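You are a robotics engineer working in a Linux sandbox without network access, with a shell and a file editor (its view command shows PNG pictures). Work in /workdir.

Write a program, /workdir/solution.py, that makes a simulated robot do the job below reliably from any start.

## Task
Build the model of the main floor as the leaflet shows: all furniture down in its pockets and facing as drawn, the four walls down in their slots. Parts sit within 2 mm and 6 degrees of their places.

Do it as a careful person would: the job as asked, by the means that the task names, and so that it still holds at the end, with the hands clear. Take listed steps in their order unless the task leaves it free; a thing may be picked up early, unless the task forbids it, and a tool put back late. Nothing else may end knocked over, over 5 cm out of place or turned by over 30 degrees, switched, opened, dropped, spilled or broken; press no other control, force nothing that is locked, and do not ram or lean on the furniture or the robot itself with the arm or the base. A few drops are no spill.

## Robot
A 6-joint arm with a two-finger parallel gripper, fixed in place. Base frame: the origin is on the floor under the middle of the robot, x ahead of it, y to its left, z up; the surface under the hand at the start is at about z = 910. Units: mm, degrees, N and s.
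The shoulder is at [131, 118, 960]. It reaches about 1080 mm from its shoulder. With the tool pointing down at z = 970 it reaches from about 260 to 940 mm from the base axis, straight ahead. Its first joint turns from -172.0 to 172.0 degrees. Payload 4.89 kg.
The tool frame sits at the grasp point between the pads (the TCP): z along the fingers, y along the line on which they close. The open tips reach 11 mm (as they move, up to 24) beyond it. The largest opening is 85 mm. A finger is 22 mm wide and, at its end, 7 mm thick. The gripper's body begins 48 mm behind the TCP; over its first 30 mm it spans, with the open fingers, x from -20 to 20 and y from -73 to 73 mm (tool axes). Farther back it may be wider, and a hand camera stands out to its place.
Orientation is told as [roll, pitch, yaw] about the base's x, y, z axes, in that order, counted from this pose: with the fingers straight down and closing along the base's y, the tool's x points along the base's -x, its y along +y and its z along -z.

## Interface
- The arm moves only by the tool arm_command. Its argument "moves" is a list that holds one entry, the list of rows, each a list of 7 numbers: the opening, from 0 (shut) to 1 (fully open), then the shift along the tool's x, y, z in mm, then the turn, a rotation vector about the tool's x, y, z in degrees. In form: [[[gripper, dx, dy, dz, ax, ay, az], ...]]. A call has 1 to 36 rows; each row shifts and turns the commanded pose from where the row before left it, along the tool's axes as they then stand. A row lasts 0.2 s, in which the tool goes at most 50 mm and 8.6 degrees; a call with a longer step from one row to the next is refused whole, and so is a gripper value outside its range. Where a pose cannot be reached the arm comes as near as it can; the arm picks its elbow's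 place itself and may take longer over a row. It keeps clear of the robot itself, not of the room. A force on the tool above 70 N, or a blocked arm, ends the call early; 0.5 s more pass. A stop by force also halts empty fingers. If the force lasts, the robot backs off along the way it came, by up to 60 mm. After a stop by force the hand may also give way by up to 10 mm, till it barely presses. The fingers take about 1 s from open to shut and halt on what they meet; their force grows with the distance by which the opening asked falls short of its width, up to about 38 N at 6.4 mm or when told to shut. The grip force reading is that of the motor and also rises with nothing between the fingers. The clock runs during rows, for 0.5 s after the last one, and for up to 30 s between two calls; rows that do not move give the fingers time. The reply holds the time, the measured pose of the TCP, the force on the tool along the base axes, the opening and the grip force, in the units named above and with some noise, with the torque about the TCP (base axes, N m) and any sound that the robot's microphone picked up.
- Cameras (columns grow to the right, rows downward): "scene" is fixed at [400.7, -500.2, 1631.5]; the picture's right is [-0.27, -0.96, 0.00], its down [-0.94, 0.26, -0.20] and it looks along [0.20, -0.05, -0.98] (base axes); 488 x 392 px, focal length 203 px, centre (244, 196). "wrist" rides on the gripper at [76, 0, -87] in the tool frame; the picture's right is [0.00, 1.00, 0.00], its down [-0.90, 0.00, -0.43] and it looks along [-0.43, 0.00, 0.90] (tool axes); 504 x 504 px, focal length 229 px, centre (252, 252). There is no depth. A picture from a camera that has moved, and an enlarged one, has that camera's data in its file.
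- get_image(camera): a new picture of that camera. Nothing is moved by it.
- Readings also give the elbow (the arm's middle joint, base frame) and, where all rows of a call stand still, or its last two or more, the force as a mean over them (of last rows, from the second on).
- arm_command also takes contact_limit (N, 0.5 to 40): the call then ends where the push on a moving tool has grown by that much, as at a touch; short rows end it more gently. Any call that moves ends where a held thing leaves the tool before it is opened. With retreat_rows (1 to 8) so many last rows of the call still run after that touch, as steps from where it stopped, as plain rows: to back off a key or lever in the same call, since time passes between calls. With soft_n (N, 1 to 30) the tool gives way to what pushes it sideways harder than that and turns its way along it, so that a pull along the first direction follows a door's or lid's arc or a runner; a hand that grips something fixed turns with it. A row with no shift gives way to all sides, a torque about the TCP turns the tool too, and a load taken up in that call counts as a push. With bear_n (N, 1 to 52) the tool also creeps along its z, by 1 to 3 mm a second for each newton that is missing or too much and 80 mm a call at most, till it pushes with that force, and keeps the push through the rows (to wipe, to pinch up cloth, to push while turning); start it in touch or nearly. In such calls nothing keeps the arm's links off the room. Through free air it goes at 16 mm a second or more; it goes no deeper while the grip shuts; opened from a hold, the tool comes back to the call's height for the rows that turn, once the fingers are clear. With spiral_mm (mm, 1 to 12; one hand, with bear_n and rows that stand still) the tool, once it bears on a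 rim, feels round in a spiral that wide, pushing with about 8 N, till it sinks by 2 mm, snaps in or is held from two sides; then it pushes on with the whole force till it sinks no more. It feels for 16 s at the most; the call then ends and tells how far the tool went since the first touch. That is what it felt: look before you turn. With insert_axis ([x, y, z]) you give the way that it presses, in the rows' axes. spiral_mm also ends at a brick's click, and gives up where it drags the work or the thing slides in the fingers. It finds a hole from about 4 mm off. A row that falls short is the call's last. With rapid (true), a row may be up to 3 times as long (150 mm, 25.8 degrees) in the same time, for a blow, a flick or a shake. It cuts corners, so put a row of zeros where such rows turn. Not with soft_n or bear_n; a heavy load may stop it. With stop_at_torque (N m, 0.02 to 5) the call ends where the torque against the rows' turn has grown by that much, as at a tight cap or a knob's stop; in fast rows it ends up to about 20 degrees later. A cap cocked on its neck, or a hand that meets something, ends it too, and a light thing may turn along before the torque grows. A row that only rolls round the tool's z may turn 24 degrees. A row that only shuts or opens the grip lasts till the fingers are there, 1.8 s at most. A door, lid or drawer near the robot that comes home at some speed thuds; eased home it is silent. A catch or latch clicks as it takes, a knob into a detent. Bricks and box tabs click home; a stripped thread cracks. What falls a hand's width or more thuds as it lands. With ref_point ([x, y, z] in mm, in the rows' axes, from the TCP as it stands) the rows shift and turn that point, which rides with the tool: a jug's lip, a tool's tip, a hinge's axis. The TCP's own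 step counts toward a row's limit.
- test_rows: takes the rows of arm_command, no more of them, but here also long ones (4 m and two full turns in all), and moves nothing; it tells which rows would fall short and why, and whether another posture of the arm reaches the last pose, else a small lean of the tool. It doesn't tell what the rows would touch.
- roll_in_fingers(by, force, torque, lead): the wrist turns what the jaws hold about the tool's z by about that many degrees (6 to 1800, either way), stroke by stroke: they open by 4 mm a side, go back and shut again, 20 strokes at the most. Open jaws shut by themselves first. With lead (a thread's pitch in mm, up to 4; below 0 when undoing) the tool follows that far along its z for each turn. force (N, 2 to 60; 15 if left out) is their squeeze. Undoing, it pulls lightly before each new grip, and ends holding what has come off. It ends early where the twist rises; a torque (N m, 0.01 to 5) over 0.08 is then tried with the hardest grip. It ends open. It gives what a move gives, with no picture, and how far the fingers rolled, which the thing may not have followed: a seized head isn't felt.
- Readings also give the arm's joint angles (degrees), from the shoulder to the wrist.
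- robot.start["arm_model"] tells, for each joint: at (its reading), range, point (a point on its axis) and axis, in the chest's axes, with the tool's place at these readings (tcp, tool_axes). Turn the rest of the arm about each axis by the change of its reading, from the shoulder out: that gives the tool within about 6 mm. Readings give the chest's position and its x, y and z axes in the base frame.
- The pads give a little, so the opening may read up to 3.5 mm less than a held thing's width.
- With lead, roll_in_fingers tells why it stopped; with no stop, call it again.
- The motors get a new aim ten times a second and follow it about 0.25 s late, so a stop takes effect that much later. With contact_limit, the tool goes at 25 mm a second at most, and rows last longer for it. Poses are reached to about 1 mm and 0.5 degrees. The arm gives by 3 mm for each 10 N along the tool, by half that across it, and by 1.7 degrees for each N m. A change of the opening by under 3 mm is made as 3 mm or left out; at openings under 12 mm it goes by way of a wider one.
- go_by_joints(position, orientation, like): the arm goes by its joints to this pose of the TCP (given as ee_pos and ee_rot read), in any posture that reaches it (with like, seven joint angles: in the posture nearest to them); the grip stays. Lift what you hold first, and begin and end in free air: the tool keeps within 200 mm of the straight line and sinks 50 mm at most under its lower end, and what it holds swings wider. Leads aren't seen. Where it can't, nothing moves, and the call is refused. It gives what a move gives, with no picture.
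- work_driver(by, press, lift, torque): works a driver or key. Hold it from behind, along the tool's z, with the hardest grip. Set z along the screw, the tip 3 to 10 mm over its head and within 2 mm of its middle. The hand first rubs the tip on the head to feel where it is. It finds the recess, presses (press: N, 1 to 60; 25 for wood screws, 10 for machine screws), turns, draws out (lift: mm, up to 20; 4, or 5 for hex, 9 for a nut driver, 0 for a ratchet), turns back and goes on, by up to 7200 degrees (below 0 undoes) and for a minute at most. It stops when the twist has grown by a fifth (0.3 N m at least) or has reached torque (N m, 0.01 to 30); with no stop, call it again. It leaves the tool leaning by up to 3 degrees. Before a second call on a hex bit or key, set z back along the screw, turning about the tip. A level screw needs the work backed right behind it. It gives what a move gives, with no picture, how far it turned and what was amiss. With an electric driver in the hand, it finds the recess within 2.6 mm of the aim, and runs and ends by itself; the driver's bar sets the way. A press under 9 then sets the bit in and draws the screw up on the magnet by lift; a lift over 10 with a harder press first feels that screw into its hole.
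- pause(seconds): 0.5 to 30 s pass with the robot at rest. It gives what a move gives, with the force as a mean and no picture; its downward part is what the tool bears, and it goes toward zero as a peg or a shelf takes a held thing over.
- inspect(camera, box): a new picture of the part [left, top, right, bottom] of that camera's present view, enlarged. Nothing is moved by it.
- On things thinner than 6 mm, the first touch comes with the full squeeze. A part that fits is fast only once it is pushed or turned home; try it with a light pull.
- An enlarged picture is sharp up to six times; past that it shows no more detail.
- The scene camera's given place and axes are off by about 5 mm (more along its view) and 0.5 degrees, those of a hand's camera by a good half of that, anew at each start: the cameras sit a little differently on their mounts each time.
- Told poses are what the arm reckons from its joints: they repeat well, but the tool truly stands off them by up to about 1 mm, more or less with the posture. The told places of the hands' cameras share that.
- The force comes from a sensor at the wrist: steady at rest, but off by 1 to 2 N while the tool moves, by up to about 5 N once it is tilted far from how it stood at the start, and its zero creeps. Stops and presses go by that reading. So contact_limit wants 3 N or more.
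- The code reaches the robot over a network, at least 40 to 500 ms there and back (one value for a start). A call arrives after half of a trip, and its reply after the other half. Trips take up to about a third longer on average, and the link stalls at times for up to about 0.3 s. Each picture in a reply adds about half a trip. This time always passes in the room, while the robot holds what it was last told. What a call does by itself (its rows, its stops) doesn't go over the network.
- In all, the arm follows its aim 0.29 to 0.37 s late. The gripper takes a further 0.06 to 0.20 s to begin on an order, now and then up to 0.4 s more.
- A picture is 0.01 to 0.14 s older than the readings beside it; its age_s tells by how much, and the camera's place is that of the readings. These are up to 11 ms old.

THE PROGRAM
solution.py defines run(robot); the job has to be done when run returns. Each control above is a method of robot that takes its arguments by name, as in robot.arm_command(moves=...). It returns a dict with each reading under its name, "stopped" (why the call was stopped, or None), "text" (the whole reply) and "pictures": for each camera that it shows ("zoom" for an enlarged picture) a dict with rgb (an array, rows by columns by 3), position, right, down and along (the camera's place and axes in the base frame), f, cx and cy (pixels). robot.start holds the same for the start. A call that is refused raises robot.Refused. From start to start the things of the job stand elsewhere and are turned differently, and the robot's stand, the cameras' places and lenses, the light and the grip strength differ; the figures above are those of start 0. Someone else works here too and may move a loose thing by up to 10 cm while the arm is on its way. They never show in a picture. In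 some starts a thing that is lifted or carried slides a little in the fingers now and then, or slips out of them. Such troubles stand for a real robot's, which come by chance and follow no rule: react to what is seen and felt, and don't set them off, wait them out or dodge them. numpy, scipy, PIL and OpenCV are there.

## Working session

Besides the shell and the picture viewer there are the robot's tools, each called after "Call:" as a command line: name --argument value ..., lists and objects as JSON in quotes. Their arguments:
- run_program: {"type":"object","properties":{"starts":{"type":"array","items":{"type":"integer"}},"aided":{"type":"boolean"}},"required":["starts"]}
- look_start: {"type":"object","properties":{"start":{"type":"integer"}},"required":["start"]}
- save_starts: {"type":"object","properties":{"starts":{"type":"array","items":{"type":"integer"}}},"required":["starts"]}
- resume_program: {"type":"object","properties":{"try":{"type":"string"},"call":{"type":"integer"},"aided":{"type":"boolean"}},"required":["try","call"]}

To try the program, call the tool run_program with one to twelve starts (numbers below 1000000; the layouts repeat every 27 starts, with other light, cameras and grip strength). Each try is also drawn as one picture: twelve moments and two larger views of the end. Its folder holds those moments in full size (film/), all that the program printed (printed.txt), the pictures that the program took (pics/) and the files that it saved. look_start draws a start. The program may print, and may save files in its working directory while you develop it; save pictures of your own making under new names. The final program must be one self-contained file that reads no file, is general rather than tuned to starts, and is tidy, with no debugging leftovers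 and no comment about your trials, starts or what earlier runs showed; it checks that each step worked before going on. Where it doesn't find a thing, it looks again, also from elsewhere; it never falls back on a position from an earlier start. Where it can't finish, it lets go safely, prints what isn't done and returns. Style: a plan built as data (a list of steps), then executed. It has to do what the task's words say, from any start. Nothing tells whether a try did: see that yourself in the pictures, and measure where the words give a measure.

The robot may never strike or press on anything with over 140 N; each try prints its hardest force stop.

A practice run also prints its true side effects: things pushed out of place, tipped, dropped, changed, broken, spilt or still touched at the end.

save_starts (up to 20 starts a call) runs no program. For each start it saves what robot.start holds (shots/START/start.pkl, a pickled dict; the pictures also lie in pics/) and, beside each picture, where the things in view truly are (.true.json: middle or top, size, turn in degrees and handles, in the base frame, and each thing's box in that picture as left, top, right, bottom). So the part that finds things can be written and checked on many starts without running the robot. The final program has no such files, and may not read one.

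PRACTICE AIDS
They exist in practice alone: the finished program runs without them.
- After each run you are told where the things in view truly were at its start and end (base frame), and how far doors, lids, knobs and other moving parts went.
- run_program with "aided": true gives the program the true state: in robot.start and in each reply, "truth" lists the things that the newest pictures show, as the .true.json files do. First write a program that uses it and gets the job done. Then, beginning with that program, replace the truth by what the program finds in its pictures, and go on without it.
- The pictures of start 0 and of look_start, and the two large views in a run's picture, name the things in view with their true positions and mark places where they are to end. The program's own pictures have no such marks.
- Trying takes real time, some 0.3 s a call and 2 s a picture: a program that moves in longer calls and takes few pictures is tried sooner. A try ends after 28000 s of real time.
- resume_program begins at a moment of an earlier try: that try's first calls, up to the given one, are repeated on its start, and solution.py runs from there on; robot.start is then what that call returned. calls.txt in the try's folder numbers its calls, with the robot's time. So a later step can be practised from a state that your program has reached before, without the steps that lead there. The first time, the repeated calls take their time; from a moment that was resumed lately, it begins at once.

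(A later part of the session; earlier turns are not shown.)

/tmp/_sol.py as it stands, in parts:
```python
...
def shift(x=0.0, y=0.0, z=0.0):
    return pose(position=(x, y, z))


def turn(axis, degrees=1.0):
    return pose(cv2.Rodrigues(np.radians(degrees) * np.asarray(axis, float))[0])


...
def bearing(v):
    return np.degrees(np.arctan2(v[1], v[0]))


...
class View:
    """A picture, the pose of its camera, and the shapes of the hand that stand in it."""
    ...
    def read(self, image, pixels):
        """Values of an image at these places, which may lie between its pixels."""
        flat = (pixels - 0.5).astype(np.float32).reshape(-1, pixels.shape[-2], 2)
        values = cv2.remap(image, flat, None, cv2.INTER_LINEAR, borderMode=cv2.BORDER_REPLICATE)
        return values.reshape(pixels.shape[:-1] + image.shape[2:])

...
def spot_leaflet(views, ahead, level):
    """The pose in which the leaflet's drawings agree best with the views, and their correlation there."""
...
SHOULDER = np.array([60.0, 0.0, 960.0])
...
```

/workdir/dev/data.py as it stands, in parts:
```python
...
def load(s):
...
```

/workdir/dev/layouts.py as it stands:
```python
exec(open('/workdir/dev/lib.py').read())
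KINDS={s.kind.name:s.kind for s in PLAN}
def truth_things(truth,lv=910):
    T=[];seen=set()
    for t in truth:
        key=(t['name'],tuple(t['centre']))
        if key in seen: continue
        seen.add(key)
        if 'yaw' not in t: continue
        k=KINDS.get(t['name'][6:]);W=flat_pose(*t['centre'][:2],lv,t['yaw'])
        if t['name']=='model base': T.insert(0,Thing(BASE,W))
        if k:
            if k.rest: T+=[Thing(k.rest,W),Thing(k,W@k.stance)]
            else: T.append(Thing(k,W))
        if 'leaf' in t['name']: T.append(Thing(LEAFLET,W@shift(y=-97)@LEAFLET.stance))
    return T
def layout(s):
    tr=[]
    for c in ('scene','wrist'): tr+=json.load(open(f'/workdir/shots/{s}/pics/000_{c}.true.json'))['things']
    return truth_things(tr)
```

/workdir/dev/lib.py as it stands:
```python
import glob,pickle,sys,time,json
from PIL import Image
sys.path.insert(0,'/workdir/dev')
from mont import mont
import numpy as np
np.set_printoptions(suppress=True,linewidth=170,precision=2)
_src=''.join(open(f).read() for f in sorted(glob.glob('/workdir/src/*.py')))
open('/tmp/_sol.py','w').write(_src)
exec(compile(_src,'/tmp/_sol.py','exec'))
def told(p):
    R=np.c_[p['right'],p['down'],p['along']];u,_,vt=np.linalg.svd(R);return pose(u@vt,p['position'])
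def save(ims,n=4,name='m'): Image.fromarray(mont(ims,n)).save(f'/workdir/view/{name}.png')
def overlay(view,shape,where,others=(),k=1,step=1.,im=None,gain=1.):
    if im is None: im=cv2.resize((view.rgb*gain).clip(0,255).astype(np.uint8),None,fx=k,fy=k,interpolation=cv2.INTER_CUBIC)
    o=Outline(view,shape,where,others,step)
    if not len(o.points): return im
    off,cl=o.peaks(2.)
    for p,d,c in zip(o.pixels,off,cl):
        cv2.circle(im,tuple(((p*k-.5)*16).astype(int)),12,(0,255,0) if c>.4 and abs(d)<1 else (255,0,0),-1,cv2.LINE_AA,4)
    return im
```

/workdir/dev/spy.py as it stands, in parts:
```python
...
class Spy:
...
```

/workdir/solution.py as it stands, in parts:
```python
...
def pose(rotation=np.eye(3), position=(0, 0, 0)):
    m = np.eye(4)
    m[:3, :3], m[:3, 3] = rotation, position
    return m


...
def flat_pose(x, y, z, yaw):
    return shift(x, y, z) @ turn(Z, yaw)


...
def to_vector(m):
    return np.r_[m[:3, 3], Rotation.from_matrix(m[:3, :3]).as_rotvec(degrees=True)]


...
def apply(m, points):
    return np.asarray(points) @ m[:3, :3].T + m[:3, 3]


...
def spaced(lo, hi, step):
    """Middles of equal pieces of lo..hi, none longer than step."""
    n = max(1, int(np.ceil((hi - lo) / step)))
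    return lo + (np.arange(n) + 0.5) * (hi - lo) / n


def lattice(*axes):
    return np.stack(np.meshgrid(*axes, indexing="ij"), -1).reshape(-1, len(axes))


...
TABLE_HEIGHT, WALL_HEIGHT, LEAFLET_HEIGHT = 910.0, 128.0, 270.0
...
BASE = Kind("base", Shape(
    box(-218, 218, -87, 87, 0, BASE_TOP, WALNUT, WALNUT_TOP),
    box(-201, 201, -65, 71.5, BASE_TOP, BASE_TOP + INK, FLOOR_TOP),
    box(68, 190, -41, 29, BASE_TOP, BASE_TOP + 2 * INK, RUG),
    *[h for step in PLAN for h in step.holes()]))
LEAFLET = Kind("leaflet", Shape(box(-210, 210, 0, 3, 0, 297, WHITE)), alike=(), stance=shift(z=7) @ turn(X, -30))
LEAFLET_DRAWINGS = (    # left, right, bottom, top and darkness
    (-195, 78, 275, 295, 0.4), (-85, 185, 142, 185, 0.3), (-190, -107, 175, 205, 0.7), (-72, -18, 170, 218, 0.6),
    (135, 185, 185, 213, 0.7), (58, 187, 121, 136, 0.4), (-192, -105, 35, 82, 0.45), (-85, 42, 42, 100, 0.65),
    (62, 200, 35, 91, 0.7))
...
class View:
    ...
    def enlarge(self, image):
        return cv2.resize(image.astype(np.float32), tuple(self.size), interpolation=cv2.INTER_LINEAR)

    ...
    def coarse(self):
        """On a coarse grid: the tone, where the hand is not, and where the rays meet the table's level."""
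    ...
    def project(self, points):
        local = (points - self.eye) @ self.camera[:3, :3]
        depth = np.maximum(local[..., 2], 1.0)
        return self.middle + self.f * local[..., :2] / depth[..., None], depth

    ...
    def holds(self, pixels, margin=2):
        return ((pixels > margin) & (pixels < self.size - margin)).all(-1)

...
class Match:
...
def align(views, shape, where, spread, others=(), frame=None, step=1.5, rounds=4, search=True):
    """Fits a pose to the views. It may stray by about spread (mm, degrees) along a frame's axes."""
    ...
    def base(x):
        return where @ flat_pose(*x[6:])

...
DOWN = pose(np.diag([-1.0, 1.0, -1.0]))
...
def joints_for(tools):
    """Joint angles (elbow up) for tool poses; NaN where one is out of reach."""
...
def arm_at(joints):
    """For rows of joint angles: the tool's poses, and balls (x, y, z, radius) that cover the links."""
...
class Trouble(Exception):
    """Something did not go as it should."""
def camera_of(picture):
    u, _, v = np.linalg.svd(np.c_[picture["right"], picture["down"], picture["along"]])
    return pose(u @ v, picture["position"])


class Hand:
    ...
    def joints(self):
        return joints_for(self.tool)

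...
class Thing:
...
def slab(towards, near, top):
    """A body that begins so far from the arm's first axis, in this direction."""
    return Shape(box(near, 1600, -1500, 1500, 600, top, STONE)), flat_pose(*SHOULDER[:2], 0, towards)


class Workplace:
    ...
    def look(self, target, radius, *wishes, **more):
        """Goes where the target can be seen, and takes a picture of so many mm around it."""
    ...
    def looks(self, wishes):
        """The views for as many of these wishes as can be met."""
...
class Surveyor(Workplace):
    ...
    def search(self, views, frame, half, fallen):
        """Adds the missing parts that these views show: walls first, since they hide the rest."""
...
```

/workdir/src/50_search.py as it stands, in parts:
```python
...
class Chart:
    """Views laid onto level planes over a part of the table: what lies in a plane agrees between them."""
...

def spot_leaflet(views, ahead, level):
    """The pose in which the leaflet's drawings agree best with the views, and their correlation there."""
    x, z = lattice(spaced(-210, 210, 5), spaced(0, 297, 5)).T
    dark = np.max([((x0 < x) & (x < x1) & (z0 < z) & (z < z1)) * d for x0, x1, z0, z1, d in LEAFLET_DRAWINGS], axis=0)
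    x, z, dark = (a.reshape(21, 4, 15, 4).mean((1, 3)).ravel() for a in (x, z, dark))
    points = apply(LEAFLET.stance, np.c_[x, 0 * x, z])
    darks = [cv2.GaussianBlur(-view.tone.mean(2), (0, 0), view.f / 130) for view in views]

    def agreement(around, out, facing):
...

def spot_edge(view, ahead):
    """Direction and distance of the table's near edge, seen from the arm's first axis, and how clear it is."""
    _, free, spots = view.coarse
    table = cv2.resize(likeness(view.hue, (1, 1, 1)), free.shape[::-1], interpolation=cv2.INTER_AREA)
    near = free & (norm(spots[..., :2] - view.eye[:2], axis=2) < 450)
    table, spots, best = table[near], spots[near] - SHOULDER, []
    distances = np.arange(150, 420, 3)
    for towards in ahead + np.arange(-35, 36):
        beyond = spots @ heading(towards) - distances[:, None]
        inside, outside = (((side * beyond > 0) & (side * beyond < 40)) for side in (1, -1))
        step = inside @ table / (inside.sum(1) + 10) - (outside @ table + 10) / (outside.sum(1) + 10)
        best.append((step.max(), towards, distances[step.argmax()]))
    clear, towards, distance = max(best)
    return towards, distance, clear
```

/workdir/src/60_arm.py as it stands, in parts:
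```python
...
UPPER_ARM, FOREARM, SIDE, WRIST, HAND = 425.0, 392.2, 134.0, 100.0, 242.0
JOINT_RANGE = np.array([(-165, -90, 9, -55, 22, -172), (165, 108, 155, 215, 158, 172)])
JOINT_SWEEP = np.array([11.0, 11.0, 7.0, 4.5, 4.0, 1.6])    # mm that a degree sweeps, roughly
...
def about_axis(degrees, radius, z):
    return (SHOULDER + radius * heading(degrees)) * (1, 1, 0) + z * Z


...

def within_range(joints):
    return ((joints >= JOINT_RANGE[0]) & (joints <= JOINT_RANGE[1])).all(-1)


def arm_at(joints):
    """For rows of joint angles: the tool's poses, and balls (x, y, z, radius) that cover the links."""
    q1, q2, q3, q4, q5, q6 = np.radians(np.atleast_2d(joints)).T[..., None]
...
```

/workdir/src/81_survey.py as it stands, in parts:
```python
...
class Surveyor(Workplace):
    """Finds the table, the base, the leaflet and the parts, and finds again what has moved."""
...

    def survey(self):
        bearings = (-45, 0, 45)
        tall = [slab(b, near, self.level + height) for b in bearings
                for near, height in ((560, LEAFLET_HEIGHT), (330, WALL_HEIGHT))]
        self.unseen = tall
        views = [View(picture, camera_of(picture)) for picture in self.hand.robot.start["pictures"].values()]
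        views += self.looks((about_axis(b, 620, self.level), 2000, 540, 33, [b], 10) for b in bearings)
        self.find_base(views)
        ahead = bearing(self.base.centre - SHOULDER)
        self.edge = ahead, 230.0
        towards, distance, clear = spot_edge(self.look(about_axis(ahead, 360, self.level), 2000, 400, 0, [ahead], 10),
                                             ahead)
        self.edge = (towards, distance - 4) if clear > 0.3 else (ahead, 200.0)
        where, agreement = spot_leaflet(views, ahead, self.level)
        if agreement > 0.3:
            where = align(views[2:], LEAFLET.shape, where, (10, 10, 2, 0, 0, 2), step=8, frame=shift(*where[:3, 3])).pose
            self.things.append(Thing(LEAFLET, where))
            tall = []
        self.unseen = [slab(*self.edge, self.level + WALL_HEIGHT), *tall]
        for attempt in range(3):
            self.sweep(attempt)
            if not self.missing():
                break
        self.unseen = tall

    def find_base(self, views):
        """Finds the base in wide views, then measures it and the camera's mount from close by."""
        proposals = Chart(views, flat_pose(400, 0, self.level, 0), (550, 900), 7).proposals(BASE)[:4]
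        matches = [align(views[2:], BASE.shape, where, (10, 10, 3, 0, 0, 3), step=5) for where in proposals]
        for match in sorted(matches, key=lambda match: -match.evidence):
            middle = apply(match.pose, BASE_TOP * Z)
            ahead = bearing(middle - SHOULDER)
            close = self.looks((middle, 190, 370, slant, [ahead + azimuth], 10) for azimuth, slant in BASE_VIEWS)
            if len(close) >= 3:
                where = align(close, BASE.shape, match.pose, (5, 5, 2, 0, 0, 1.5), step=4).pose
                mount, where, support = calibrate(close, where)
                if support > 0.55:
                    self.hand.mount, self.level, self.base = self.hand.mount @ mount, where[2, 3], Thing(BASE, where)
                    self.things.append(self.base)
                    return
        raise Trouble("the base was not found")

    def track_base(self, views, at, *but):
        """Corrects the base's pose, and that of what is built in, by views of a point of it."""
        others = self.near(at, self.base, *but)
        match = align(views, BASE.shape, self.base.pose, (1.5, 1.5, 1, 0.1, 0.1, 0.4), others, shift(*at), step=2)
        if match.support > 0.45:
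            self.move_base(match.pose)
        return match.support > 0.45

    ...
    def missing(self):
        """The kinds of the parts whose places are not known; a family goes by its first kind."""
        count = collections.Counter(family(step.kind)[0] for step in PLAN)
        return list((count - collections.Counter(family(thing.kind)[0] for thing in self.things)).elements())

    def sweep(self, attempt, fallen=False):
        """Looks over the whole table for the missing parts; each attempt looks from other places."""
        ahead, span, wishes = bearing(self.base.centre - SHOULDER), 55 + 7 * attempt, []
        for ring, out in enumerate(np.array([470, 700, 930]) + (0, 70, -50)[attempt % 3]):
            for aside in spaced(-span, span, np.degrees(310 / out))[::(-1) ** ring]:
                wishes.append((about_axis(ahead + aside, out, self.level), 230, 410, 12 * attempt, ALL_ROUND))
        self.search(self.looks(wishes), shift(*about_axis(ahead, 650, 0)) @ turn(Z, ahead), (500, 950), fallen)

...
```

Call:
resume_program --try "012_start0" --call 89

```text
start 0: the program ran to its end; ended at 270 s after 0 calls; force stops 0; side effects: none; picture: runs/013_start0/film.png
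truly, at the start (base frame, mm): model base middle [561.0, -380.0, 920.0], turned -136.0 degrees; model sink counter middle [633.0, -54.0, 935.0], turned 160.0 degrees; model range middle [999.0, -170.0, 935.0], turned -150.0 degrees; model fridge middle [198.0, -650.0, 947.0], turned 139.0 degrees; model island middle [949.0, -19.0, 931.0], turned 34.0 degrees; model dining table middle [967.0, -256.0, 928.0], turned -156.0 degrees; model chair middle [198.0, -794.0, 931.0], turned 90.0 degrees; model chair middle [281.0, -495.0, 931.0], turned -95.0 degrees; model chair middle [674.0, -133.0, 931.0], turned -83.0 degrees; model chair middle [838.0, -146.0, 931.0], turned 153.0 degrees; model sofa middle [428.0, -840.0, 929.0], turned 179.0 degrees; model coffee table middle [232.0, -419.0, 921.0], turned 17.0 degrees; model lamp table middle [431.0, -648.0, 933.0], turned 126.0 degrees; model mirror wall middle [631.0, -630.0, 977.0], turned -157.0 degrees; model cupboard wall middle [825.0, -382.0, 977.0], turned -130.0 degrees; model wide window wall middle [794.0, -224.0, 977.0], turned -26.0 degrees
truly, at the end (base frame, mm): model base middle [561.0, -380.0, 920.0], turned -136.0 degrees; model sink counter middle [633.0, -54.0, 935.0], turned 160.0 degrees; model range middle [999.0, -170.0, 935.0], turned -150.0 degrees; model fridge middle [198.0, -650.0, 947.0], turned 139.0 degrees; model island middle [949.0, -19.0, 931.0], turned 34.0 degrees; model dining table middle [967.0, -256.0, 928.0], turned -156.0 degrees; model chair middle [198.0, -794.0, 931.0], turned 90.0 degrees; model chair middle [281.0, -495.0, 931.0], turned -95.0 degrees; model chair middle [674.0, -133.0, 931.0], turned -83.0 degrees; model chair middle [838.0, -146.0, 931.0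], turned 153.0 degrees; model sofa middle [428.0, -840.0, 929.0], turned 179.0 degrees; model coffee table middle [232.0, -419.0, 921.0], turned 17.0 degrees; model lamp table middle [431.0, -648.0, 933.0], turned 126.0 degrees; model mirror wall middle [631.0, -630.0, 977.0], turned -157.0 degrees; model cupboard wall middle [825.0, -382.0, 977.0], turned -130.0 degrees; model wide window wall middle [794.0, -224.0, 977.0], turned -26.0 degrees
time: 270.5
ee_pos: [120.2, -577.9, 1253.6]
ee_rot: [-32.7, 3.6, 106.6]
contact_force: [0.0, 0.1, 1.0]
wrist_torque: [-0.07, 0.07, 0.01]
opening: 85.3
grip_force: 0.1
joint angles: [-109.2, 17.0, 0.0, 55.0, 54.0, 62.1, 138.6]
elbow: [25.8, -119.0, 1366.9]
out of reach, approached as far as the arm can: row 31 (row 31: the arm would meet the robot's body; short by 16.0 mm and 1.0 degrees)
joints allow a turn about the tool's z of: [30.0, -310.0]
chest position: [-0.0, 0.0, 960.0]
chest axes: [[1.0, -0.0001, 0.0], [0.0001, 1.0, 0.0], [0.0, 0.0, 1.0]]
```

```bash
cd /workdir && ls runs/013_start0/film runs/012_start0/film | head -40; cat shots/0/pics/000_scene.json | head -c 600; python3 -c "
import pickle
d=pickle.load(open('/workdir/shots/0/start.pkl','rb'));print(d.keys());print(d['arm_model'])"
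```

```text
runs/012_start0/film:
00_0s.png
01_35s.png
02_81s.png
03_108s.png
04_165s.png
05_210s.png
06_332s.png
07_438s.png
08_563s.png
09_711s.png
10_996s.png
11_1138s.png

runs/013_start0/film:
00_0s.png
01_18s.png
02_43s.png
03_54s.png
04_74s.png
05_97s.png
06_108s.png
07_154s.png
08_175s.png
09_199s.png
10_245s.png
11_270s.png
{"position": [400.7, -500.2, 1631.5], "right": [-0.2654, -0.9641, 0.0], "down": [-0.944, 0.2598, -0.2035], "along": [0.1962, -0.054, -0.9791], "f": 203.0, "cx": 244.0, "cy": 196.0, "age_s": 0.116}dict_keys(['stopped', 'text', 'time', 'ee_pos', 'ee_rot', 'contact_force', 'wrist_torque', 'opening', 'grip_force', 'joint angles', 'elbow', 'chest position', 'chest axes', 'pictures', 'arm_model'])
{'at': [-30.96, -1.05, 0.0, 89.31, 88.3, 89.98, -30.94], 'range': [[-170.0, 170.0], [-95.0, 112.0], [0.0, 0.0], [2.0, 164.0], [-66.0, 273.0], [-170.0, 170.0], [-175.0, 175.0]], 'point': [[60.0, 0.0, 0.0], [131.0, 118.3, 0.0], [131.0, 118.3, 0.0], [56.9, 10.0, 424.9], [392.9, -191.6, 436.8], [458.3, -82.7, 436.8], [544.1, -134.1, 336.8]], 'axis': [[0.0, 0.0, 1.0], [0.5144, 0.8575, 0.0], [0.0, 0.0, 0.0], [0.5144, 0.8575, 0.0], [-0.5144, -0.8575, 0.0], [-0.8575, 0.5144, -0.0005], [0.0006, 0.0, -1.0]], 'slides': [False, False, False, False, False, False, False], 'tcp': [544.2, -134.1, 194.8], 'tool_axes': [[-1.0, 0.0004, -0.0006], [0.0004, 1.0, 0.0], [0.0006, 0.0, -1.0]]}
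```

View /workdir/runs/013_start0/film.png

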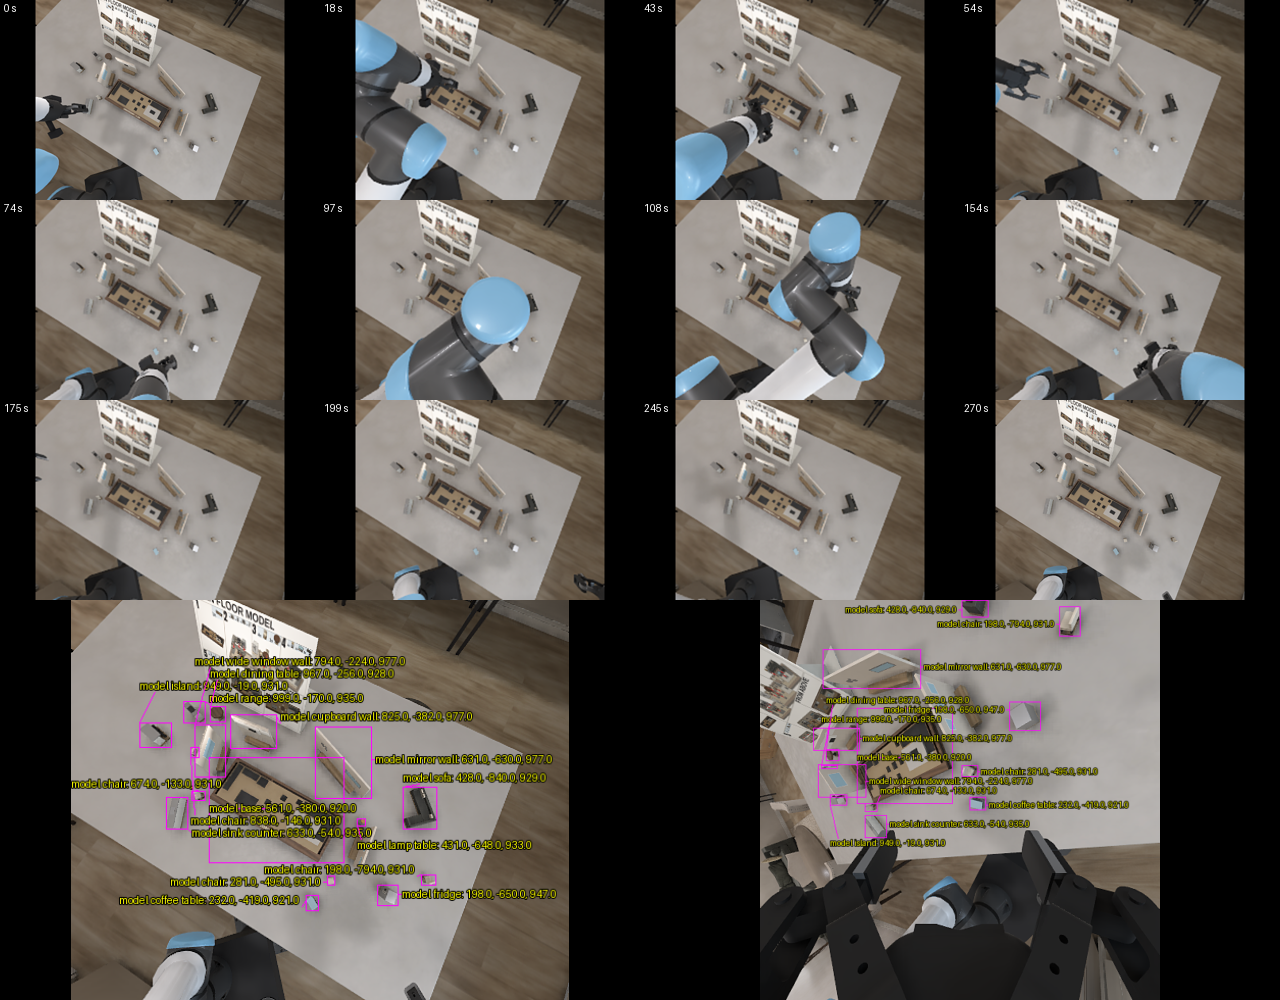

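```bash
cd /workdir && cat src/*.py dev/spy.py > solution.py; cat >> solution.py <<'E'
def run(robot):
    T=pose(Rotation.from_euler("xyz", robot.start["ee_rot"], degrees=True).as_matrix(), robot.start["ee_pos"])@DOWN
    q0=joints_for(T);print(q0)
    def probe(*qs):
        Q=np.vstack([np.linspace(a,b,36//len(qs)+1)[1:] for a,b in zip((q0,)+qs,qs)])
        P=[T,*arm_at(Q)[0]]
        rows=[[1.0,*map(float,to_vector(inv(a)@b))] for a,b in zip(P,P[1:])]
        t=robot.test_rows(moves=[rows])['text']
        import re
        m=re.search(r'rows? (\d+)',t)
        print(np.array(qs[-1]),'->',Q[int(m.group(1))-1] if m else '', t[:130].replace('\n',' '))
    for j,ds in enumerate([(-30,30),(-30,30),(-30,30),(-40,40),(-30,40),(-60,30)]):
        for d in ds:
            q=q0.copy();q[j]+=d;probe(q)
    for q2,q3 in ((17,55),(0,90),(40,60),(60,40),(-20,110)):
        for s in (-1,1):
            a=np.array([-80,q2,q3,q2+q3,90,60.]);b=a.copy();b[0]=160*s
            probe(a,b)
E

```

```text
(no output)
```

Call:
resume_program --try "012_start0" --call 89

```text
start 0: the program crashed; ended at 272 s after 20 calls; force stops 0; side effects: none; picture: runs/014_start0/film.png
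truly, at the start (base frame, mm): model base middle [561.0, -380.0, 920.0], turned -136.0 degrees; model sink counter middle [633.0, -54.0, 935.0], turned 160.0 degrees; model range middle [999.0, -170.0, 935.0], turned -150.0 degrees; model fridge middle [198.0, -650.0, 947.0], turned 139.0 degrees; model island middle [949.0, -19.0, 931.0], turned 34.0 degrees; model dining table middle [967.0, -256.0, 928.0], turned -156.0 degrees; model chair middle [198.0, -794.0, 931.0], turned 90.0 degrees; model chair middle [281.0, -495.0, 931.0], turned -95.0 degrees; model chair middle [674.0, -133.0, 931.0], turned -83.0 degrees; model chair middle [838.0, -146.0, 931.0], turned 153.0 degrees; model sofa middle [428.0, -840.0, 929.0], turned 179.0 degrees; model coffee table middle [232.0, -419.0, 921.0], turned 17.0 degrees; model lamp table middle [431.0, -648.0, 933.0], turned 126.0 degrees; model mirror wall middle [631.0, -630.0, 977.0], turned -157.0 degrees; model cupboard wall middle [825.0, -382.0, 977.0], turned -130.0 degrees; model wide window wall middle [794.0, -224.0, 977.0], turned -26.0 degrees
truly, at the end (base frame, mm): model base middle [561.0, -380.0, 920.0], turned -136.0 degrees; model sink counter middle [633.0, -54.0, 935.0], turned 160.0 degrees; model range middle [999.0, -170.0, 935.0], turned -150.0 degrees; model fridge middle [198.0, -650.0, 947.0], turned 139.0 degrees; model island middle [949.0, -19.0, 931.0], turned 34.0 degrees; model dining table middle [967.0, -256.0, 928.0], turned -156.0 degrees; model chair middle [198.0, -794.0, 931.0], turned 90.0 degrees; model chair middle [281.0, -495.0, 931.0], turned -95.0 degrees; model chair middle [674.0, -133.0, 931.0], turned -83.0 degrees; model chair middle [838.0, -146.0, 931.0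], turned 153.0 degrees; model sofa middle [428.0, -840.0, 929.0], turned 179.0 degrees; model coffee table middle [232.0, -419.0, 921.0], turned 17.0 degrees; model lamp table middle [431.0, -648.0, 933.0], turned 126.0 degrees; model mirror wall middle [631.0, -630.0, 977.0], turned -157.0 degrees; model cupboard wall middle [825.0, -382.0, 977.0], turned -130.0 degrees; model wide window wall middle [794.0, -224.0, 977.0], turned -26.0 degrees
  138.56] ->  every row is in reach
[-109.26   16.94   55.04   53.94   32.04  138.56] ->  every row is in reach
[-109.26   16.94   55.04   53.94  102.04  138.56] ->  every row is in reach
[-109.26   16.94   55.04   53.94   62.04   78.56] ->  every row is in reach
[-109.26   16.94   55.04   53.94   62.04  168.56] ->  every row is in reach
[-160.   17.   55.   72.   90.   60.] -> [-111.11   17.     55.     72.     90.     60.  ] would fall short: row 25, 26, 27, 28, 29, 30, 31, 32, 33, 34, 35, 36 (row 25: the arm would meet the robot's body; short by 19.0 m
[160.  17.  55.  72.  90.  60.] -> [133.33  17.    55.    72.    90.    60.  ] would fall short: row 34, 35, 36 (row 34: the arm would meet the robot's body; short by 77.0 mm and 7.0 degrees; no clear posture 
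[-160.    0.   90.   90.   90.   60.] -> [-115.56    0.     90.     90.     90.     60.  ] would fall short: row 26, 27, 28, 29, 30, 31, 32, 33, 34, 35, 36 (row 26: the arm would meet the robot's body; short by 7.0 mm and
[160.   0.  90.  90.  90.  60.] -> [120.   0.  90.  90.  90.  60.] would fall short: row 33, 34, 35, 36 (row 33: the arm would meet the robot's body; short by 53.0 mm and 6.0 degrees; another postu
[-160.   40.   60.  100.   90.   60.] -> [-120.   40.   60.  100.   90.   60.] would fall short: row 27, 28, 29, 30, 31, 32, 33, 34, 35, 36 (row 27: the arm would meet the robot's body; short by 59.0 mm and 4.
[160.  40.  60. 100.  90.  60.] -> [133.33  40.    60.   100.    90.    60.  ] would fall short: row 34, 35, 36 (row 34: the arm would meet the robot's body; short by 116.0 mm and 9.0 degrees; no clear posture
[-160.   60.   40.  100.   90.   60.] -> [-151.11   60.     40.    100.     90.     60.  ] would fall short: row 34, 35, 36 (row 34: the arm would meet the robot's body; short by 18.0 mm and 1.0 degrees; no clear posture 
Traceback (most recent call last):
  File "solution.py", line 1839, in run
    probe(a,b)
    ~~~~~^^^^^
  File "solution.py", line 1829, in probe
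    t=robot.test_rows(moves=[rows])['text']
      ~~~~~~~~~~~~~~~^^^^^^^^^^^^^^
Refused: row 36 goes too far
```

```bash
cd /workdir && cat > /tmp/a.py <<'E'
exec(open('/workdir/dev/layouts.py').read())
for s in range(27):
    T=layout(s);st=pickle.load(open(f'/workdir/shots/{s}/start.pkl','rb'));p=st['pictures']['scene']
    q=[joints_for(shift(*t.centre)@DOWN@turn(Z,0))[0] for t in T]
    b=[bearing(t.centre-SHOULDER)-np.degrees(np.arcsin(134/norm((t.centre-SHOULDER)[:2]))) for t in T]
    ahead=bearing(T[0].centre-SHOULDER)
    w,sc=spot_leaflet([View(p,told(p))],ahead,910)
    print(s,np.round(p['position']),'ahead %.0f q1 %.0f..%.0f'%(ahead,min(b),max(b)),'leaflet %.2f at %.0f r%.0f facing %.0f'%(sc,bearing(w[:3,3]-SHOULDER)-ahead,norm((w[:3,3]-SHOULDER)[:2]),bearing(w[:,0])+90-ahead))
E
OMP_NUM_THREADS=1 python3 /tmp/a.py
```

```text
0 [ 401. -500. 1632.] ahead -37 q1 -90..-10 leaflet 0.53 at 14 r976 facing -7
1 [ 401.  648. 1632.] ahead -8 q1 -47..21 leaflet 0.53 at 24 r965 facing 6
2 [  52. -648. 1473.] ahead -5 q1 -56..25 leaflet 0.32 at -27 r613 facing -3
3 [ 401. -647. 1474.] ahead -3 q1 -51..35 leaflet 0.53 at 20 r935 facing 21
4 [ 402.  498. 1633.] ahead -24 q1 -91..4 leaflet 0.51 at 14 r1053 facing -35
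5 [ 401. -499. 1632.] ahead -14 q1 -62..8 leaflet 0.53 at 22 r933 facing 7
6 [  52.  499. 1473.] ahead -3 q1 -54..33 leaflet 0.54 at 31 r916 facing -9
7 [ 401.  648. 1633.] ahead -5 q1 -53..25 leaflet 0.55 at 25 r902 facing 4
8 [ 402.  648. 1633.] ahead -8 q1 -58..23 leaflet 0.53 at 17 r957 facing 9
9 [ 222. -498. 1632.] ahead -3 q1 -54..29 leaflet 0.54 at 19 r924 facing 15
10 [ 401.  498. 1473.] ahead -7 q1 -53..21 leaflet 0.54 at 26 r946 facing 8
11 [  51. -500. 1632.] ahead -61 q1 -108..-24 leaflet 0.54 at 25 r880 facing 27
12 [ 222. -648. 1633.] ahead 3 q1 -43..30 leaflet 0.47 at 16 r943 facing -6
13 [  52.  499. 1632.] ahead 37 q1 -15..68 leaflet 0.53 at 33 r877 facing 6
14 [ 221. -650. 1632.] ahead -57 q1 -109..-25 leaflet 0.54 at 25 r924 facing 15
15 [ 402. -648. 1633.] ahead -3 q1 -45..26 leaflet 0.52 at 27 r932 facing 8
16 [ 222.  499. 1634.] ahead 3 q1 -56..34 leaflet 0.53 at 19 r960 facing 0
17 [ 401. -500. 1632.] ahead -32 q1 -91..-4 leaflet 0.53 at 15 r996 facing -27
18 [ 401. -498. 1634.] ahead 39 q1 -13..66 leaflet 0.48 at 24 r894 facing -4
19 [  51.  647. 1473.] ahead -12 q1 -45..22 leaflet 0.54 at 36 r844 facing 8
20 [  51.  648. 1633.] ahead 2 q1 -50..40 leaflet 0.49 at 29 r943 facing -2
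21 [ 223. -648. 1472.] ahead -13 q1 -59..16 leaflet 0.48 at 25 r943 facing 12
22 [ 400. -499. 1633.] ahead -28 q1 -79..-3 leaflet 0.54 at 10 r1006 facing -25
23 [ 401.  648. 1633.] ahead 1 q1 -53..24 leaflet 0.55 at 14 r985 facing -11
24 [ 221. -498. 1633.] ahead -1 q1 -50..26 leaflet 0.52 at 17 r1026 facing 1
25 [ 402. -646. 1631.] ahead 10 q1 -46..25 leaflet 0.49 at 12 r977 facing -13
26 [ 222. -498. 1474.] ahead -10 q1 -52..24 leaflet 0.52 at 29 r955 facing 18
```

```bash
cd /workdir && cat src/*.py dev/spy.py > solution.py; cat >> solution.py <<'E'
def run(robot):
    import re
    T=pose(Rotation.from_euler("xyz", robot.start["ee_rot"], degrees=True).as_matrix(), robot.start["ee_pos"])@DOWN
    q0=joints_for(T);out=[]
    for sg in (-1,1):
      for q2,q3 in ((-20,90),(-20,130),(0,60),(0,90),(0,120),(17,55),(17,85),(17,115),(30,40),(30,70),(30,100),(45,25),(45,55),(45,85),(60,20),(60,50)):
        a=np.array([85*sg,q2,q3,q2+q3,90,0.]);b=a.copy();b[0]=145*sg
        Q=np.vstack([np.linspace(q0,a,7)[1:],np.linspace(a,b,31)[1:]])
        P=[T,*arm_at(Q)[0]]
        rows=[[1.0,*map(float,to_vector(inv(a)@b))] for a,b in zip(P,P[1:])]
        try: t=robot.test_rows(moves=[rows])['text']
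        except robot.Refused: out.append((q2,q3,0));continue
        m=re.search(r'\(row (\d+): the arm would meet',t)
        out.append((q2,q3,round(Q[int(m.group(1))-1][0]) if m else (999 if 'every' in t else -999)))
    print(out)
E

```

```text
(no output)
```

Call:
run_program --starts '[11,13]'

```text
start 11: the program ran to its end; ended at 6 s after 32 calls; force stops 0; side effects: none; picture: runs/015_start11/film.png
truly, at the start (base frame, mm): model base middle [348.0, -529.0, 920.0], turned -134.0 degrees; model sink counter middle [379.0, -304.0, 935.0], turned 62.0 degrees; model range middle [474.0, -92.0, 935.0], turned 74.0 degrees; model fridge middle [72.0, -574.0, 947.0], turned 20.0 degrees; model island middle [711.0, -142.0, 931.0], turned 16.0 degrees; model dining table middle [485.0, -232.0, 928.0], turned 24.0 degrees; model chair middle [19.0, -811.0, 931.0], turned -110.0 degrees; model chair middle [262.0, -833.0, 931.0], turned -167.0 degrees; model chair middle [767.0, -381.0, 931.0], turned -130.0 degrees; model chair middle [554.0, -110.0, 931.0], turned 39.0 degrees; model sofa middle [168.0, -1003.0, 929.0], turned 6.0 degrees; model coffee table middle [-25.0, -687.0, 921.0], turned 102.0 degrees; model lamp table middle [498.0, -816.0, 933.0], turned -153.0 degrees; model mirror wall middle [382.0, -722.0, 977.0], turned -142.0 degrees; model cupboard wall middle [542.0, -560.0, 977.0], turned -131.0 degrees; model wide window wall middle [604.0, -330.0, 977.0], turned -33.0 degrees
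truly, at the end (base frame, mm): model base middle [348.0, -529.0, 920.0], turned -134.0 degrees; model sink counter middle [379.0, -304.0, 935.0], turned 62.0 degrees; model range middle [474.0, -92.0, 935.0], turned 74.0 degrees; model fridge middle [72.0, -574.0, 947.0], turned 20.0 degrees; model island middle [711.0, -142.0, 931.0], turned 16.0 degrees; model dining table middle [485.0, -232.0, 928.0], turned 24.0 degrees; model chair middle [19.0, -811.0, 931.0], turned -110.0 degrees; model chair middle [262.0, -833.0, 931.0], turned -167.0 degrees; model chair middle [767.0, -381.0, 931.0], turned -130.0 degrees; model chair middle [554.0, -110.0, 931.0], turned 39.0 degrees; model sofa middle [168.0, -1003.0, 929.0], turned 6.0 degrees; model coffee table middle [-25.0, -687.0, 921.0], turned 102.0 degrees; model lamp table middle [498.0, -816.0, 933.0], turned -153.0 degrees; model mirror wall middle [382.0, -722.0, 977.0], turned -142.0 degrees; model cupboard wall middle [542.0, -560.0, 977.0], turned -131.0 degrees; model wide window wall middle [604.0, -330.0, 977.0], turned -33.0 degrees
[(-20, 90, -90), (-20, 130, -109), (0, 60, -89), (0, 90, -117), (0, 120, -117), (17, 55, -111), (17, 85, -111), (17, 115, -113), (30, 40, -113), (30, 70, -113), (30, 100, -113), (45, 25, -121), (45, 55, -123), (45, 85, -123), (60, 20, -110), (60, 50, -110), (-20, 90, 85), (-20, 130, 85), (0, 60, 117), (0, 90, 115), (0, 120, 117), (17, 55, 127), (17, 85, 127), (17, 115, 127), (30, 40, 127), (30, 70, 127), (30, 100, 127), (45, 25, 125), (45, 55, 125), (45, 85, 125), (60, 20, 125), (60, 50, 125)]

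start 13: the program ran to its end; ended at 2 s after 32 calls; force stops 0; side effects: none; picture: runs/015_start13/film.png
truly, at the start (base frame, mm): model base middle [532.0, 361.0, 920.0], turned -47.0 degrees; model sink counter middle [130.0, 445.0, 935.0], turned -76.0 degrees; model range middle [338.0, 289.0, 935.0], turned -93.0 degrees; model fridge middle [935.0, 138.0, 947.0], turned -15.0 degrees; model island middle [630.0, 601.0, 931.0], turned -52.0 degrees; model dining table middle [248.0, 812.0, 928.0], turned -57.0 degrees; model chair middle [464.0, 247.0, 931.0], turned 9.0 degrees; model chair middle [675.0, 74.0, 931.0], turned -91.0 degrees; model chair middle [406.0, 695.0, 931.0], turned 12.0 degrees; model chair middle [314.0, 655.0, 931.0], turned -9.0 degrees; model sofa middle [818.0, 88.0, 929.0], turned 29.0 degrees; model coffee table middle [562.0, 145.0, 921.0], turned 122.0 degrees; model lamp table middle [821.0, -67.0, 933.0], turned 12.0 degrees; model mirror wall middle [713.0, 377.0, 977.0], turned -43.0 degrees; model cupboard wall middle [572.0, 537.0, 977.0], turned -35.0 degrees; model wide window wall middle [284.0, 511.0, 977.0], turned 59.0 degrees
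truly, at the end (base frame, mm): model base middle [532.0, 361.0, 920.0], turned -47.0 degrees; model sink counter middle [130.0, 445.0, 935.0], turned -76.0 degrees; model range middle [338.0, 289.0, 935.0], turned -93.0 degrees; model fridge middle [935.0, 138.0, 947.0], turned -15.0 degrees; model island middle [630.0, 601.0, 931.0], turned -52.0 degrees; model dining table middle [248.0, 812.0, 928.0], turned -57.0 degrees; model chair middle [464.0, 247.0, 931.0], turned 9.0 degrees; model chair middle [675.0, 74.0, 931.0], turned -91.0 degrees; model chair middle [406.0, 695.0, 931.0], turned 12.0 degrees; model chair middle [314.0, 655.0, 931.0], turned -9.0 degrees; model sofa middle [818.0, 88.0, 929.0], turned 29.0 degrees; model coffee table middle [562.0, 145.0, 921.0], turned 122.0 degrees; model lamp table middle [821.0, -67.0, 933.0], turned 12.0 degrees; model mirror wall middle [713.0, 377.0, 977.0], turned -43.0 degrees; model cupboard wall middle [572.0, 537.0, 977.0], turned -35.0 degrees; model wide window wall middle [284.0, 511.0, 977.0], turned 59.0 degrees
[(-20, 90, -85), (-20, 130, -109), (0, 60, -91), (0, 90, -115), (0, 120, -117), (17, 55, -111), (17, 85, -111), (17, 115, -111), (30, 40, -113), (30, 70, -113), (30, 100, -113), (45, 25, -121), (45, 55, -121), (45, 85, -123), (60, 20, 999), (60, 50, 999), (-20, 90, 70), (-20, 130, 70), (0, 60, 117), (0, 90, 117), (0, 120, 117), (17, 55, 127), (17, 85, 127), (17, 115, 127), (30, 40, 127), (30, 70, 127), (30, 100, 127), (45, 25, 125), (45, 55, 125), (45, 85, 125), (60, 20, 125), (60, 50, 125)]
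```

```bash
cd /workdir && cat src/*.py dev/spy.py > solution.py; cat >> solution.py <<'E'
def run(robot):
    import re
    T=pose(Rotation.from_euler("xyz", robot.start["ee_rot"], degrees=True).as_matrix(), robot.start["ee_pos"])@DOWN
    q0=joints_for(T);out=[]
    for q1 in (-100,-80,-60,-30,0,30,60,80):
      for A,B in (((15,110),(-45,130)),((15,80),(-45,100)),((0,100),(0,20)),((12,100),(12,20))):
        a=np.array([q1,*A,sum(A),90,0.]);b=np.array([q1,*B,sum(B),90,0.])
        Q=np.vstack([np.linspace(q0,a,7)[1:],np.linspace(a,b,31)[1:]])
        P=[T,*arm_at(Q)[0]]
        rows=[[1.0,*map(float,to_vector(inv(a)@b))] for a,b in zip(P,P[1:])]
        try: t=robot.test_rows(moves=[rows])['text']
        except robot.Refused: continue
        m=re.search(r'\(row (\d+): the arm would meet',t)
        out.append(tuple(int(round(x)) for x in Q[int(m.group(1))-1][:3]) if m else (q1,'ok' if 'every' in t else t[-60:]))
    print(out)
E

```

```text
(no output)
```

Call:
resume_program --try "015_start13" --call 1

```text
start 13: the program ran to its end; ended at 2 s after 32 calls; force stops 0; side effects: none; picture: runs/016_start13/film.png
truly, at the start (base frame, mm): model base middle [532.0, 361.0, 920.0], turned -47.0 degrees; model sink counter middle [130.0, 445.0, 935.0], turned -76.0 degrees; model range middle [338.0, 289.0, 935.0], turned -93.0 degrees; model fridge middle [935.0, 138.0, 947.0], turned -15.0 degrees; model island middle [630.0, 601.0, 931.0], turned -52.0 degrees; model dining table middle [248.0, 812.0, 928.0], turned -57.0 degrees; model chair middle [464.0, 247.0, 931.0], turned 9.0 degrees; model chair middle [675.0, 74.0, 931.0], turned -91.0 degrees; model chair middle [406.0, 695.0, 931.0], turned 12.0 degrees;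 model chair middle [314.0, 655.0, 931.0], turned -9.0 degrees; model sofa middle [818.0, 88.0, 929.0], turned 29.0 degrees; model coffee table middle [562.0, 145.0, 921.0], turned 122.0 degrees; model lamp table middle [821.0, -67.0, 933.0], turned 12.0 degrees; model mirror wall middle [713.0, 377.0, 977.0], turned -43.0 degrees; model cupboard wall middle [572.0, 537.0, 977.0], turned -35.0 degrees; model wide window wall middle [284.0, 511.0, 977.0], turned 59.0 degrees
truly, at the end (base frame, mm): model base middle [532.0, 361.0, 920.0], turned -47.0 degrees; model sink counter middle [130.0, 445.0, 935.0], turned -76.0 degrees; model range middle [338.0, 289.0, 935.0], turned -93.0 degrees; model fridge middle [935.0, 138.0, 947.0], turned -15.0 degrees; model island middle [630.0, 601.0, 931.0], turned -52.0 degrees; model dining table middle [248.0, 812.0, 928.0], turned -57.0 degrees; model chair middle [464.0, 247.0, 931.0], turned 9.0 degrees; model chair middle [675.0, 74.0, 931.0], turned -91.0 degrees; model chair middle [406.0, 695.0, 931.0], turned 12.0 degrees; model chair middle [314.0, 655.0, 931.0], turned -9.0 degrees; model sofa middle [818.0, 88.0, 929.0], turned 29.0 degrees; model coffee table middle [562.0, 145.0, 921.0], turned 122.0 degrees; model lamp table middle [821.0, -67.0, 933.0], turned 12.0 degrees; model mirror wall middle [713.0, 377.0, 977.0], turned -43.0 degrees; model cupboard wall middle [572.0, 537.0, 977.0], turned -35.0 degrees; model wide window wall middle [284.0, 511.0, 977.0], turned 59.0 degrees
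[(-100, 'ok'), (-100, -13, 89), (-100, 0, 68), (-100, 12, 41), (-80, 'ok'), (-80, 'ok'), (-80, 'ok'), (-80, 'ok'), (-60, 'ok'), (-60, 'ok'), (-60, 'ok'), (-60, 'ok'), (-30, 'ok'), (-30, 'ok'), (-30, 'ok'), (-30, 'ok'), (0, 'ok'), (0, 'ok'), (0, 'ok'), (0, 'ok'), (30, -33, 126), (30, -31, 95), (30, 'ok'), (30, 'ok'), (60, -17, 121), (60, -17, 91), (60, 'ok'), (60, 'ok'), (80, -15, 120), (80, -13, 89), (80, 'ok'), (80, 'ok')]
```

```bash
cd /workdir && python3 - <<'E'
p='src/60_arm.py';s=open(p).read()
s=s.replace("[(-165, -90, 9, -55, 22, -172), (165, 108, 155, 215, 158, 172)]","[(-107, -28, 9, -55, 22, -172), (110, 108, 155, 215, 158, 172)]")
s=s.replace('''def within_range(joints):
    return ((joints >= JOINT_RANGE[0]) & (joints <= JOINT_RANGE[1])).all(-1)
''','''def within_range(joints):
    """Whether the joints allow these angles, and the elbow keeps off the robot's body behind the shoulder."""
    q1, q2, q3 = joints.T[:3]
    off_body = (q2 > np.interp(q1, (-95, -82, 30, 60), (-8, -28, -28, -11))) & ((q1 > -84) | (q2 + q3 > 72))
    return off_body & ((joints >= JOINT_RANGE[0]) & (joints <= JOINT_RANGE[1])).all(-1)
''')
open(p,'w').write(s)
p='src/50_search.py';s=open(p).read()
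a=s.index("def spot_leaflet");b=s.index("def spot_edge")
s=s[:a]+'''def spot_leaflet(view, ahead, level):
    """How well, at best, the leaflet's drawings correlate with a view, and in which pose."""
    x, z = lattice(spaced(-210, 210, 5), spaced(0, 297, 5)).T
    dark = np.max([((x0 < x) & (x < x1) & (z0 < z) & (z < z1)) * d for x0, x1, z0, z1, d in LEAFLET_DRAWINGS], axis=0)
    x, z, dark = (a.reshape(21, 4, 15, 4).mean((1, 3)).ravel() for a in (x, z, dark))
    points = apply(LEAFLET.stance, np.c_[x, 0 * x, z])
    image, free = cv2.GaussianBlur(-view.tone.mean(2), (0, 0), view.f / 130), view.enlarge(view.coarse[1])

    def agreement(around, out, facing):
        feet = np.array([about_axis(angle, out, level) for angle in around])
        pixels = view.project(apply(turn(Z, facing - 90), points) + feet[:, None])[0]
        shown = view.holds(pixels) * view.read(free, pixels) + 1e-6
        a, b = (v - np.average(v, 1, shown)[:, None] for v in (view.read(image, pixels), dark + 0 * shown))
        scores = (shown * a * b).sum(1) / np.sqrt((shown * (a * a + 0.01)).sum(1) * (shown * b * b).sum(1) + 1)
        return max(zip(scores * np.sqrt(shown.mean(1)), around, itertools.repeat(out), itertools.repeat(facing)))

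    best = max(agreement(ahead + np.arange(-60, 60, 1.2), out, ahead + facing)
               for out in range(550, 1300, 22) for facing in range(-45, 46, 15))
    for zoom in (1, 0.4):
        _, around, out, facing = best
        best = max(agreement(around + zoom * np.linspace(-2, 2, 9), out + zoom * more, facing + zoom * turned)
                   for more in range(-24, 25, 8) for turned in range(-12, 13, 3))
    score, around, out, facing = best
    return score, flat_pose(*about_axis(around, out, level), facing - 90) @ LEAFLET.stance


'''+s[b:]
open(p,'w').write(s)
p='src/81_survey.py';s=open(p).read()
a=s.index("    def survey");b=s.index("    def find_base")
s=s[:a]+'''    def survey(self):
        bearings = (-45, 0, 45)
        self.unseen = [slab(b, near, self.level + height) for b in bearings
                       for near, height in ((560, LEAFLET_HEIGHT), (330, WALL_HEIGHT))]
        scene = self.hand.robot.start["pictures"]["scene"]
        scene = View(scene, camera_of(scene))
        self.find_base(scene, self.looks((about_axis(b, 620, self.level), 2000, 540, 33, [b], 10) for b in bearings))
        self.find_edge()
        self.find_leaflet(scene)
        self.unseen = [slab(*self.edge, self.level + WALL_HEIGHT)]
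        for attempt in range(3):
            self.sweep(attempt)
            if not self.missing():
                break
        self.unseen = []

    @property
    def ahead(self):
        return bearing(self.base.centre - SHOULDER)

    def find_edge(self):
        self.edge = self.ahead, 200.0
        view = self.look(about_axis(self.ahead, 360, self.level), 2000, 400, 0, [self.ahead], 10)
        towards, distance, clear = spot_edge(view, self.ahead)
        if clear > 0.3:
            self.edge = towards, distance - 4

    def find_leaflet(self, scene):
        """Finds the leaflet, which stands taller than all else, and measures it with the hand's camera."""
        def face(point):
            return self.look(point, 420, 560, 58, [bearing(point - SHOULDER)], 10)

        middle, spotted = LEAFLET.shape.centre, [spot_leaflet(scene, self.ahead, self.level)]
        for aside in (None, 20, -20, 0, 40, -40):
            guess = max(spotted, key=lambda spot: spot[0])[1]
            view = face(apply(guess, middle) if aside is None else about_axis(self.ahead + aside, 1000, self.level + 130))
            spotted.append(spot_leaflet(view, self.ahead, self.level))
            score, where = max(spotted, key=lambda spot: spot[0])
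            if score > 0.7:
                where = align([view], LEAFLET.shape, where, (10, 10, 2, 0, 0, 2), step=8, frame=shift(*where[:3, 3])).pose
                self.things.append(Thing(LEAFLET, where))
                return
        raise Trouble("the leaflet was not found")

'''+s[b:]
s=s.replace('''    def find_base(self, views):''','''    def find_base(self, scene, views):''').replace("Chart(views, flat_pose(400","Chart([scene, *views], flat_pose(400").replace("align(views[2:], BASE","align(views, BASE")
s=s.replace("ahead, span, wishes = bearing(self.base.centre - SHOULDER), 55","ahead, span, wishes = self.ahead, 55")
open(p,'w').write(s)
E
cat > /tmp/a.py <<'E'
exec(open('/workdir/dev/layouts.py').read())
for s in range(0,27):
    T=layout(s);st=pickle.load(open(f'/workdir/shots/{s}/start.pkl','rb'));p=st['pictures']['scene']
    ahead=bearing(T[0].centre-SHOULDER)
    sc,w=spot_leaflet(View(p,told(p)),ahead,910)
    print(s,'%.2f'%sc,end=' ')
E
OMP_NUM_THREADS=1 python3 /tmp/a.py
cat src/*.py dev/spy.py > solution.py; cat >> solution.py <<'E'
def run(robot):
    robot=Spy(robot);b=Surveyor(robot)
    global spot_leaflet
    f=spot_leaflet
    def g(*a): r=f(*a);print('leaflet',round(r[0],2),r[1][:3,3].round(),round(bearing(r[1][:,0])));return r
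    spot_leaflet=g
    b.sweep=lambda *a:0
    try: b.survey();print(b.edge,[(t.kind.name,t.pose[:3,3].round(),round(bearing(t.pose[:,0]))) for t in b.things],to_vector(b.hand.mount))
    except Trouble as e: print(e)
    for p in robot.log: p['rgb']=cv2.imencode('.jpg',p['rgb'],[1,97])[1]
    pickle.dump((robot.log,list(robot.truth.values()),robot.start['pictures'],b.hand.mount,[(t.kind.name,t.pose) for t in b.things]),open('log.pkl','wb'))
E
```

```text
0 0.79 1 0.80 2 0.48 3 0.79 4 0.77 5 0.79 6 0.82 7 0.82 8 0.79 9 0.81 10 0.80 11 0.81 12 0.70 13 0.78 14 0.79 15 0.77 16 0.79 17 0.79 18 0.72 19 0.82 20 0.71 21 0.71 22 0.80 23 0.83 24 0.77 25 0.74 26 0.77 
```

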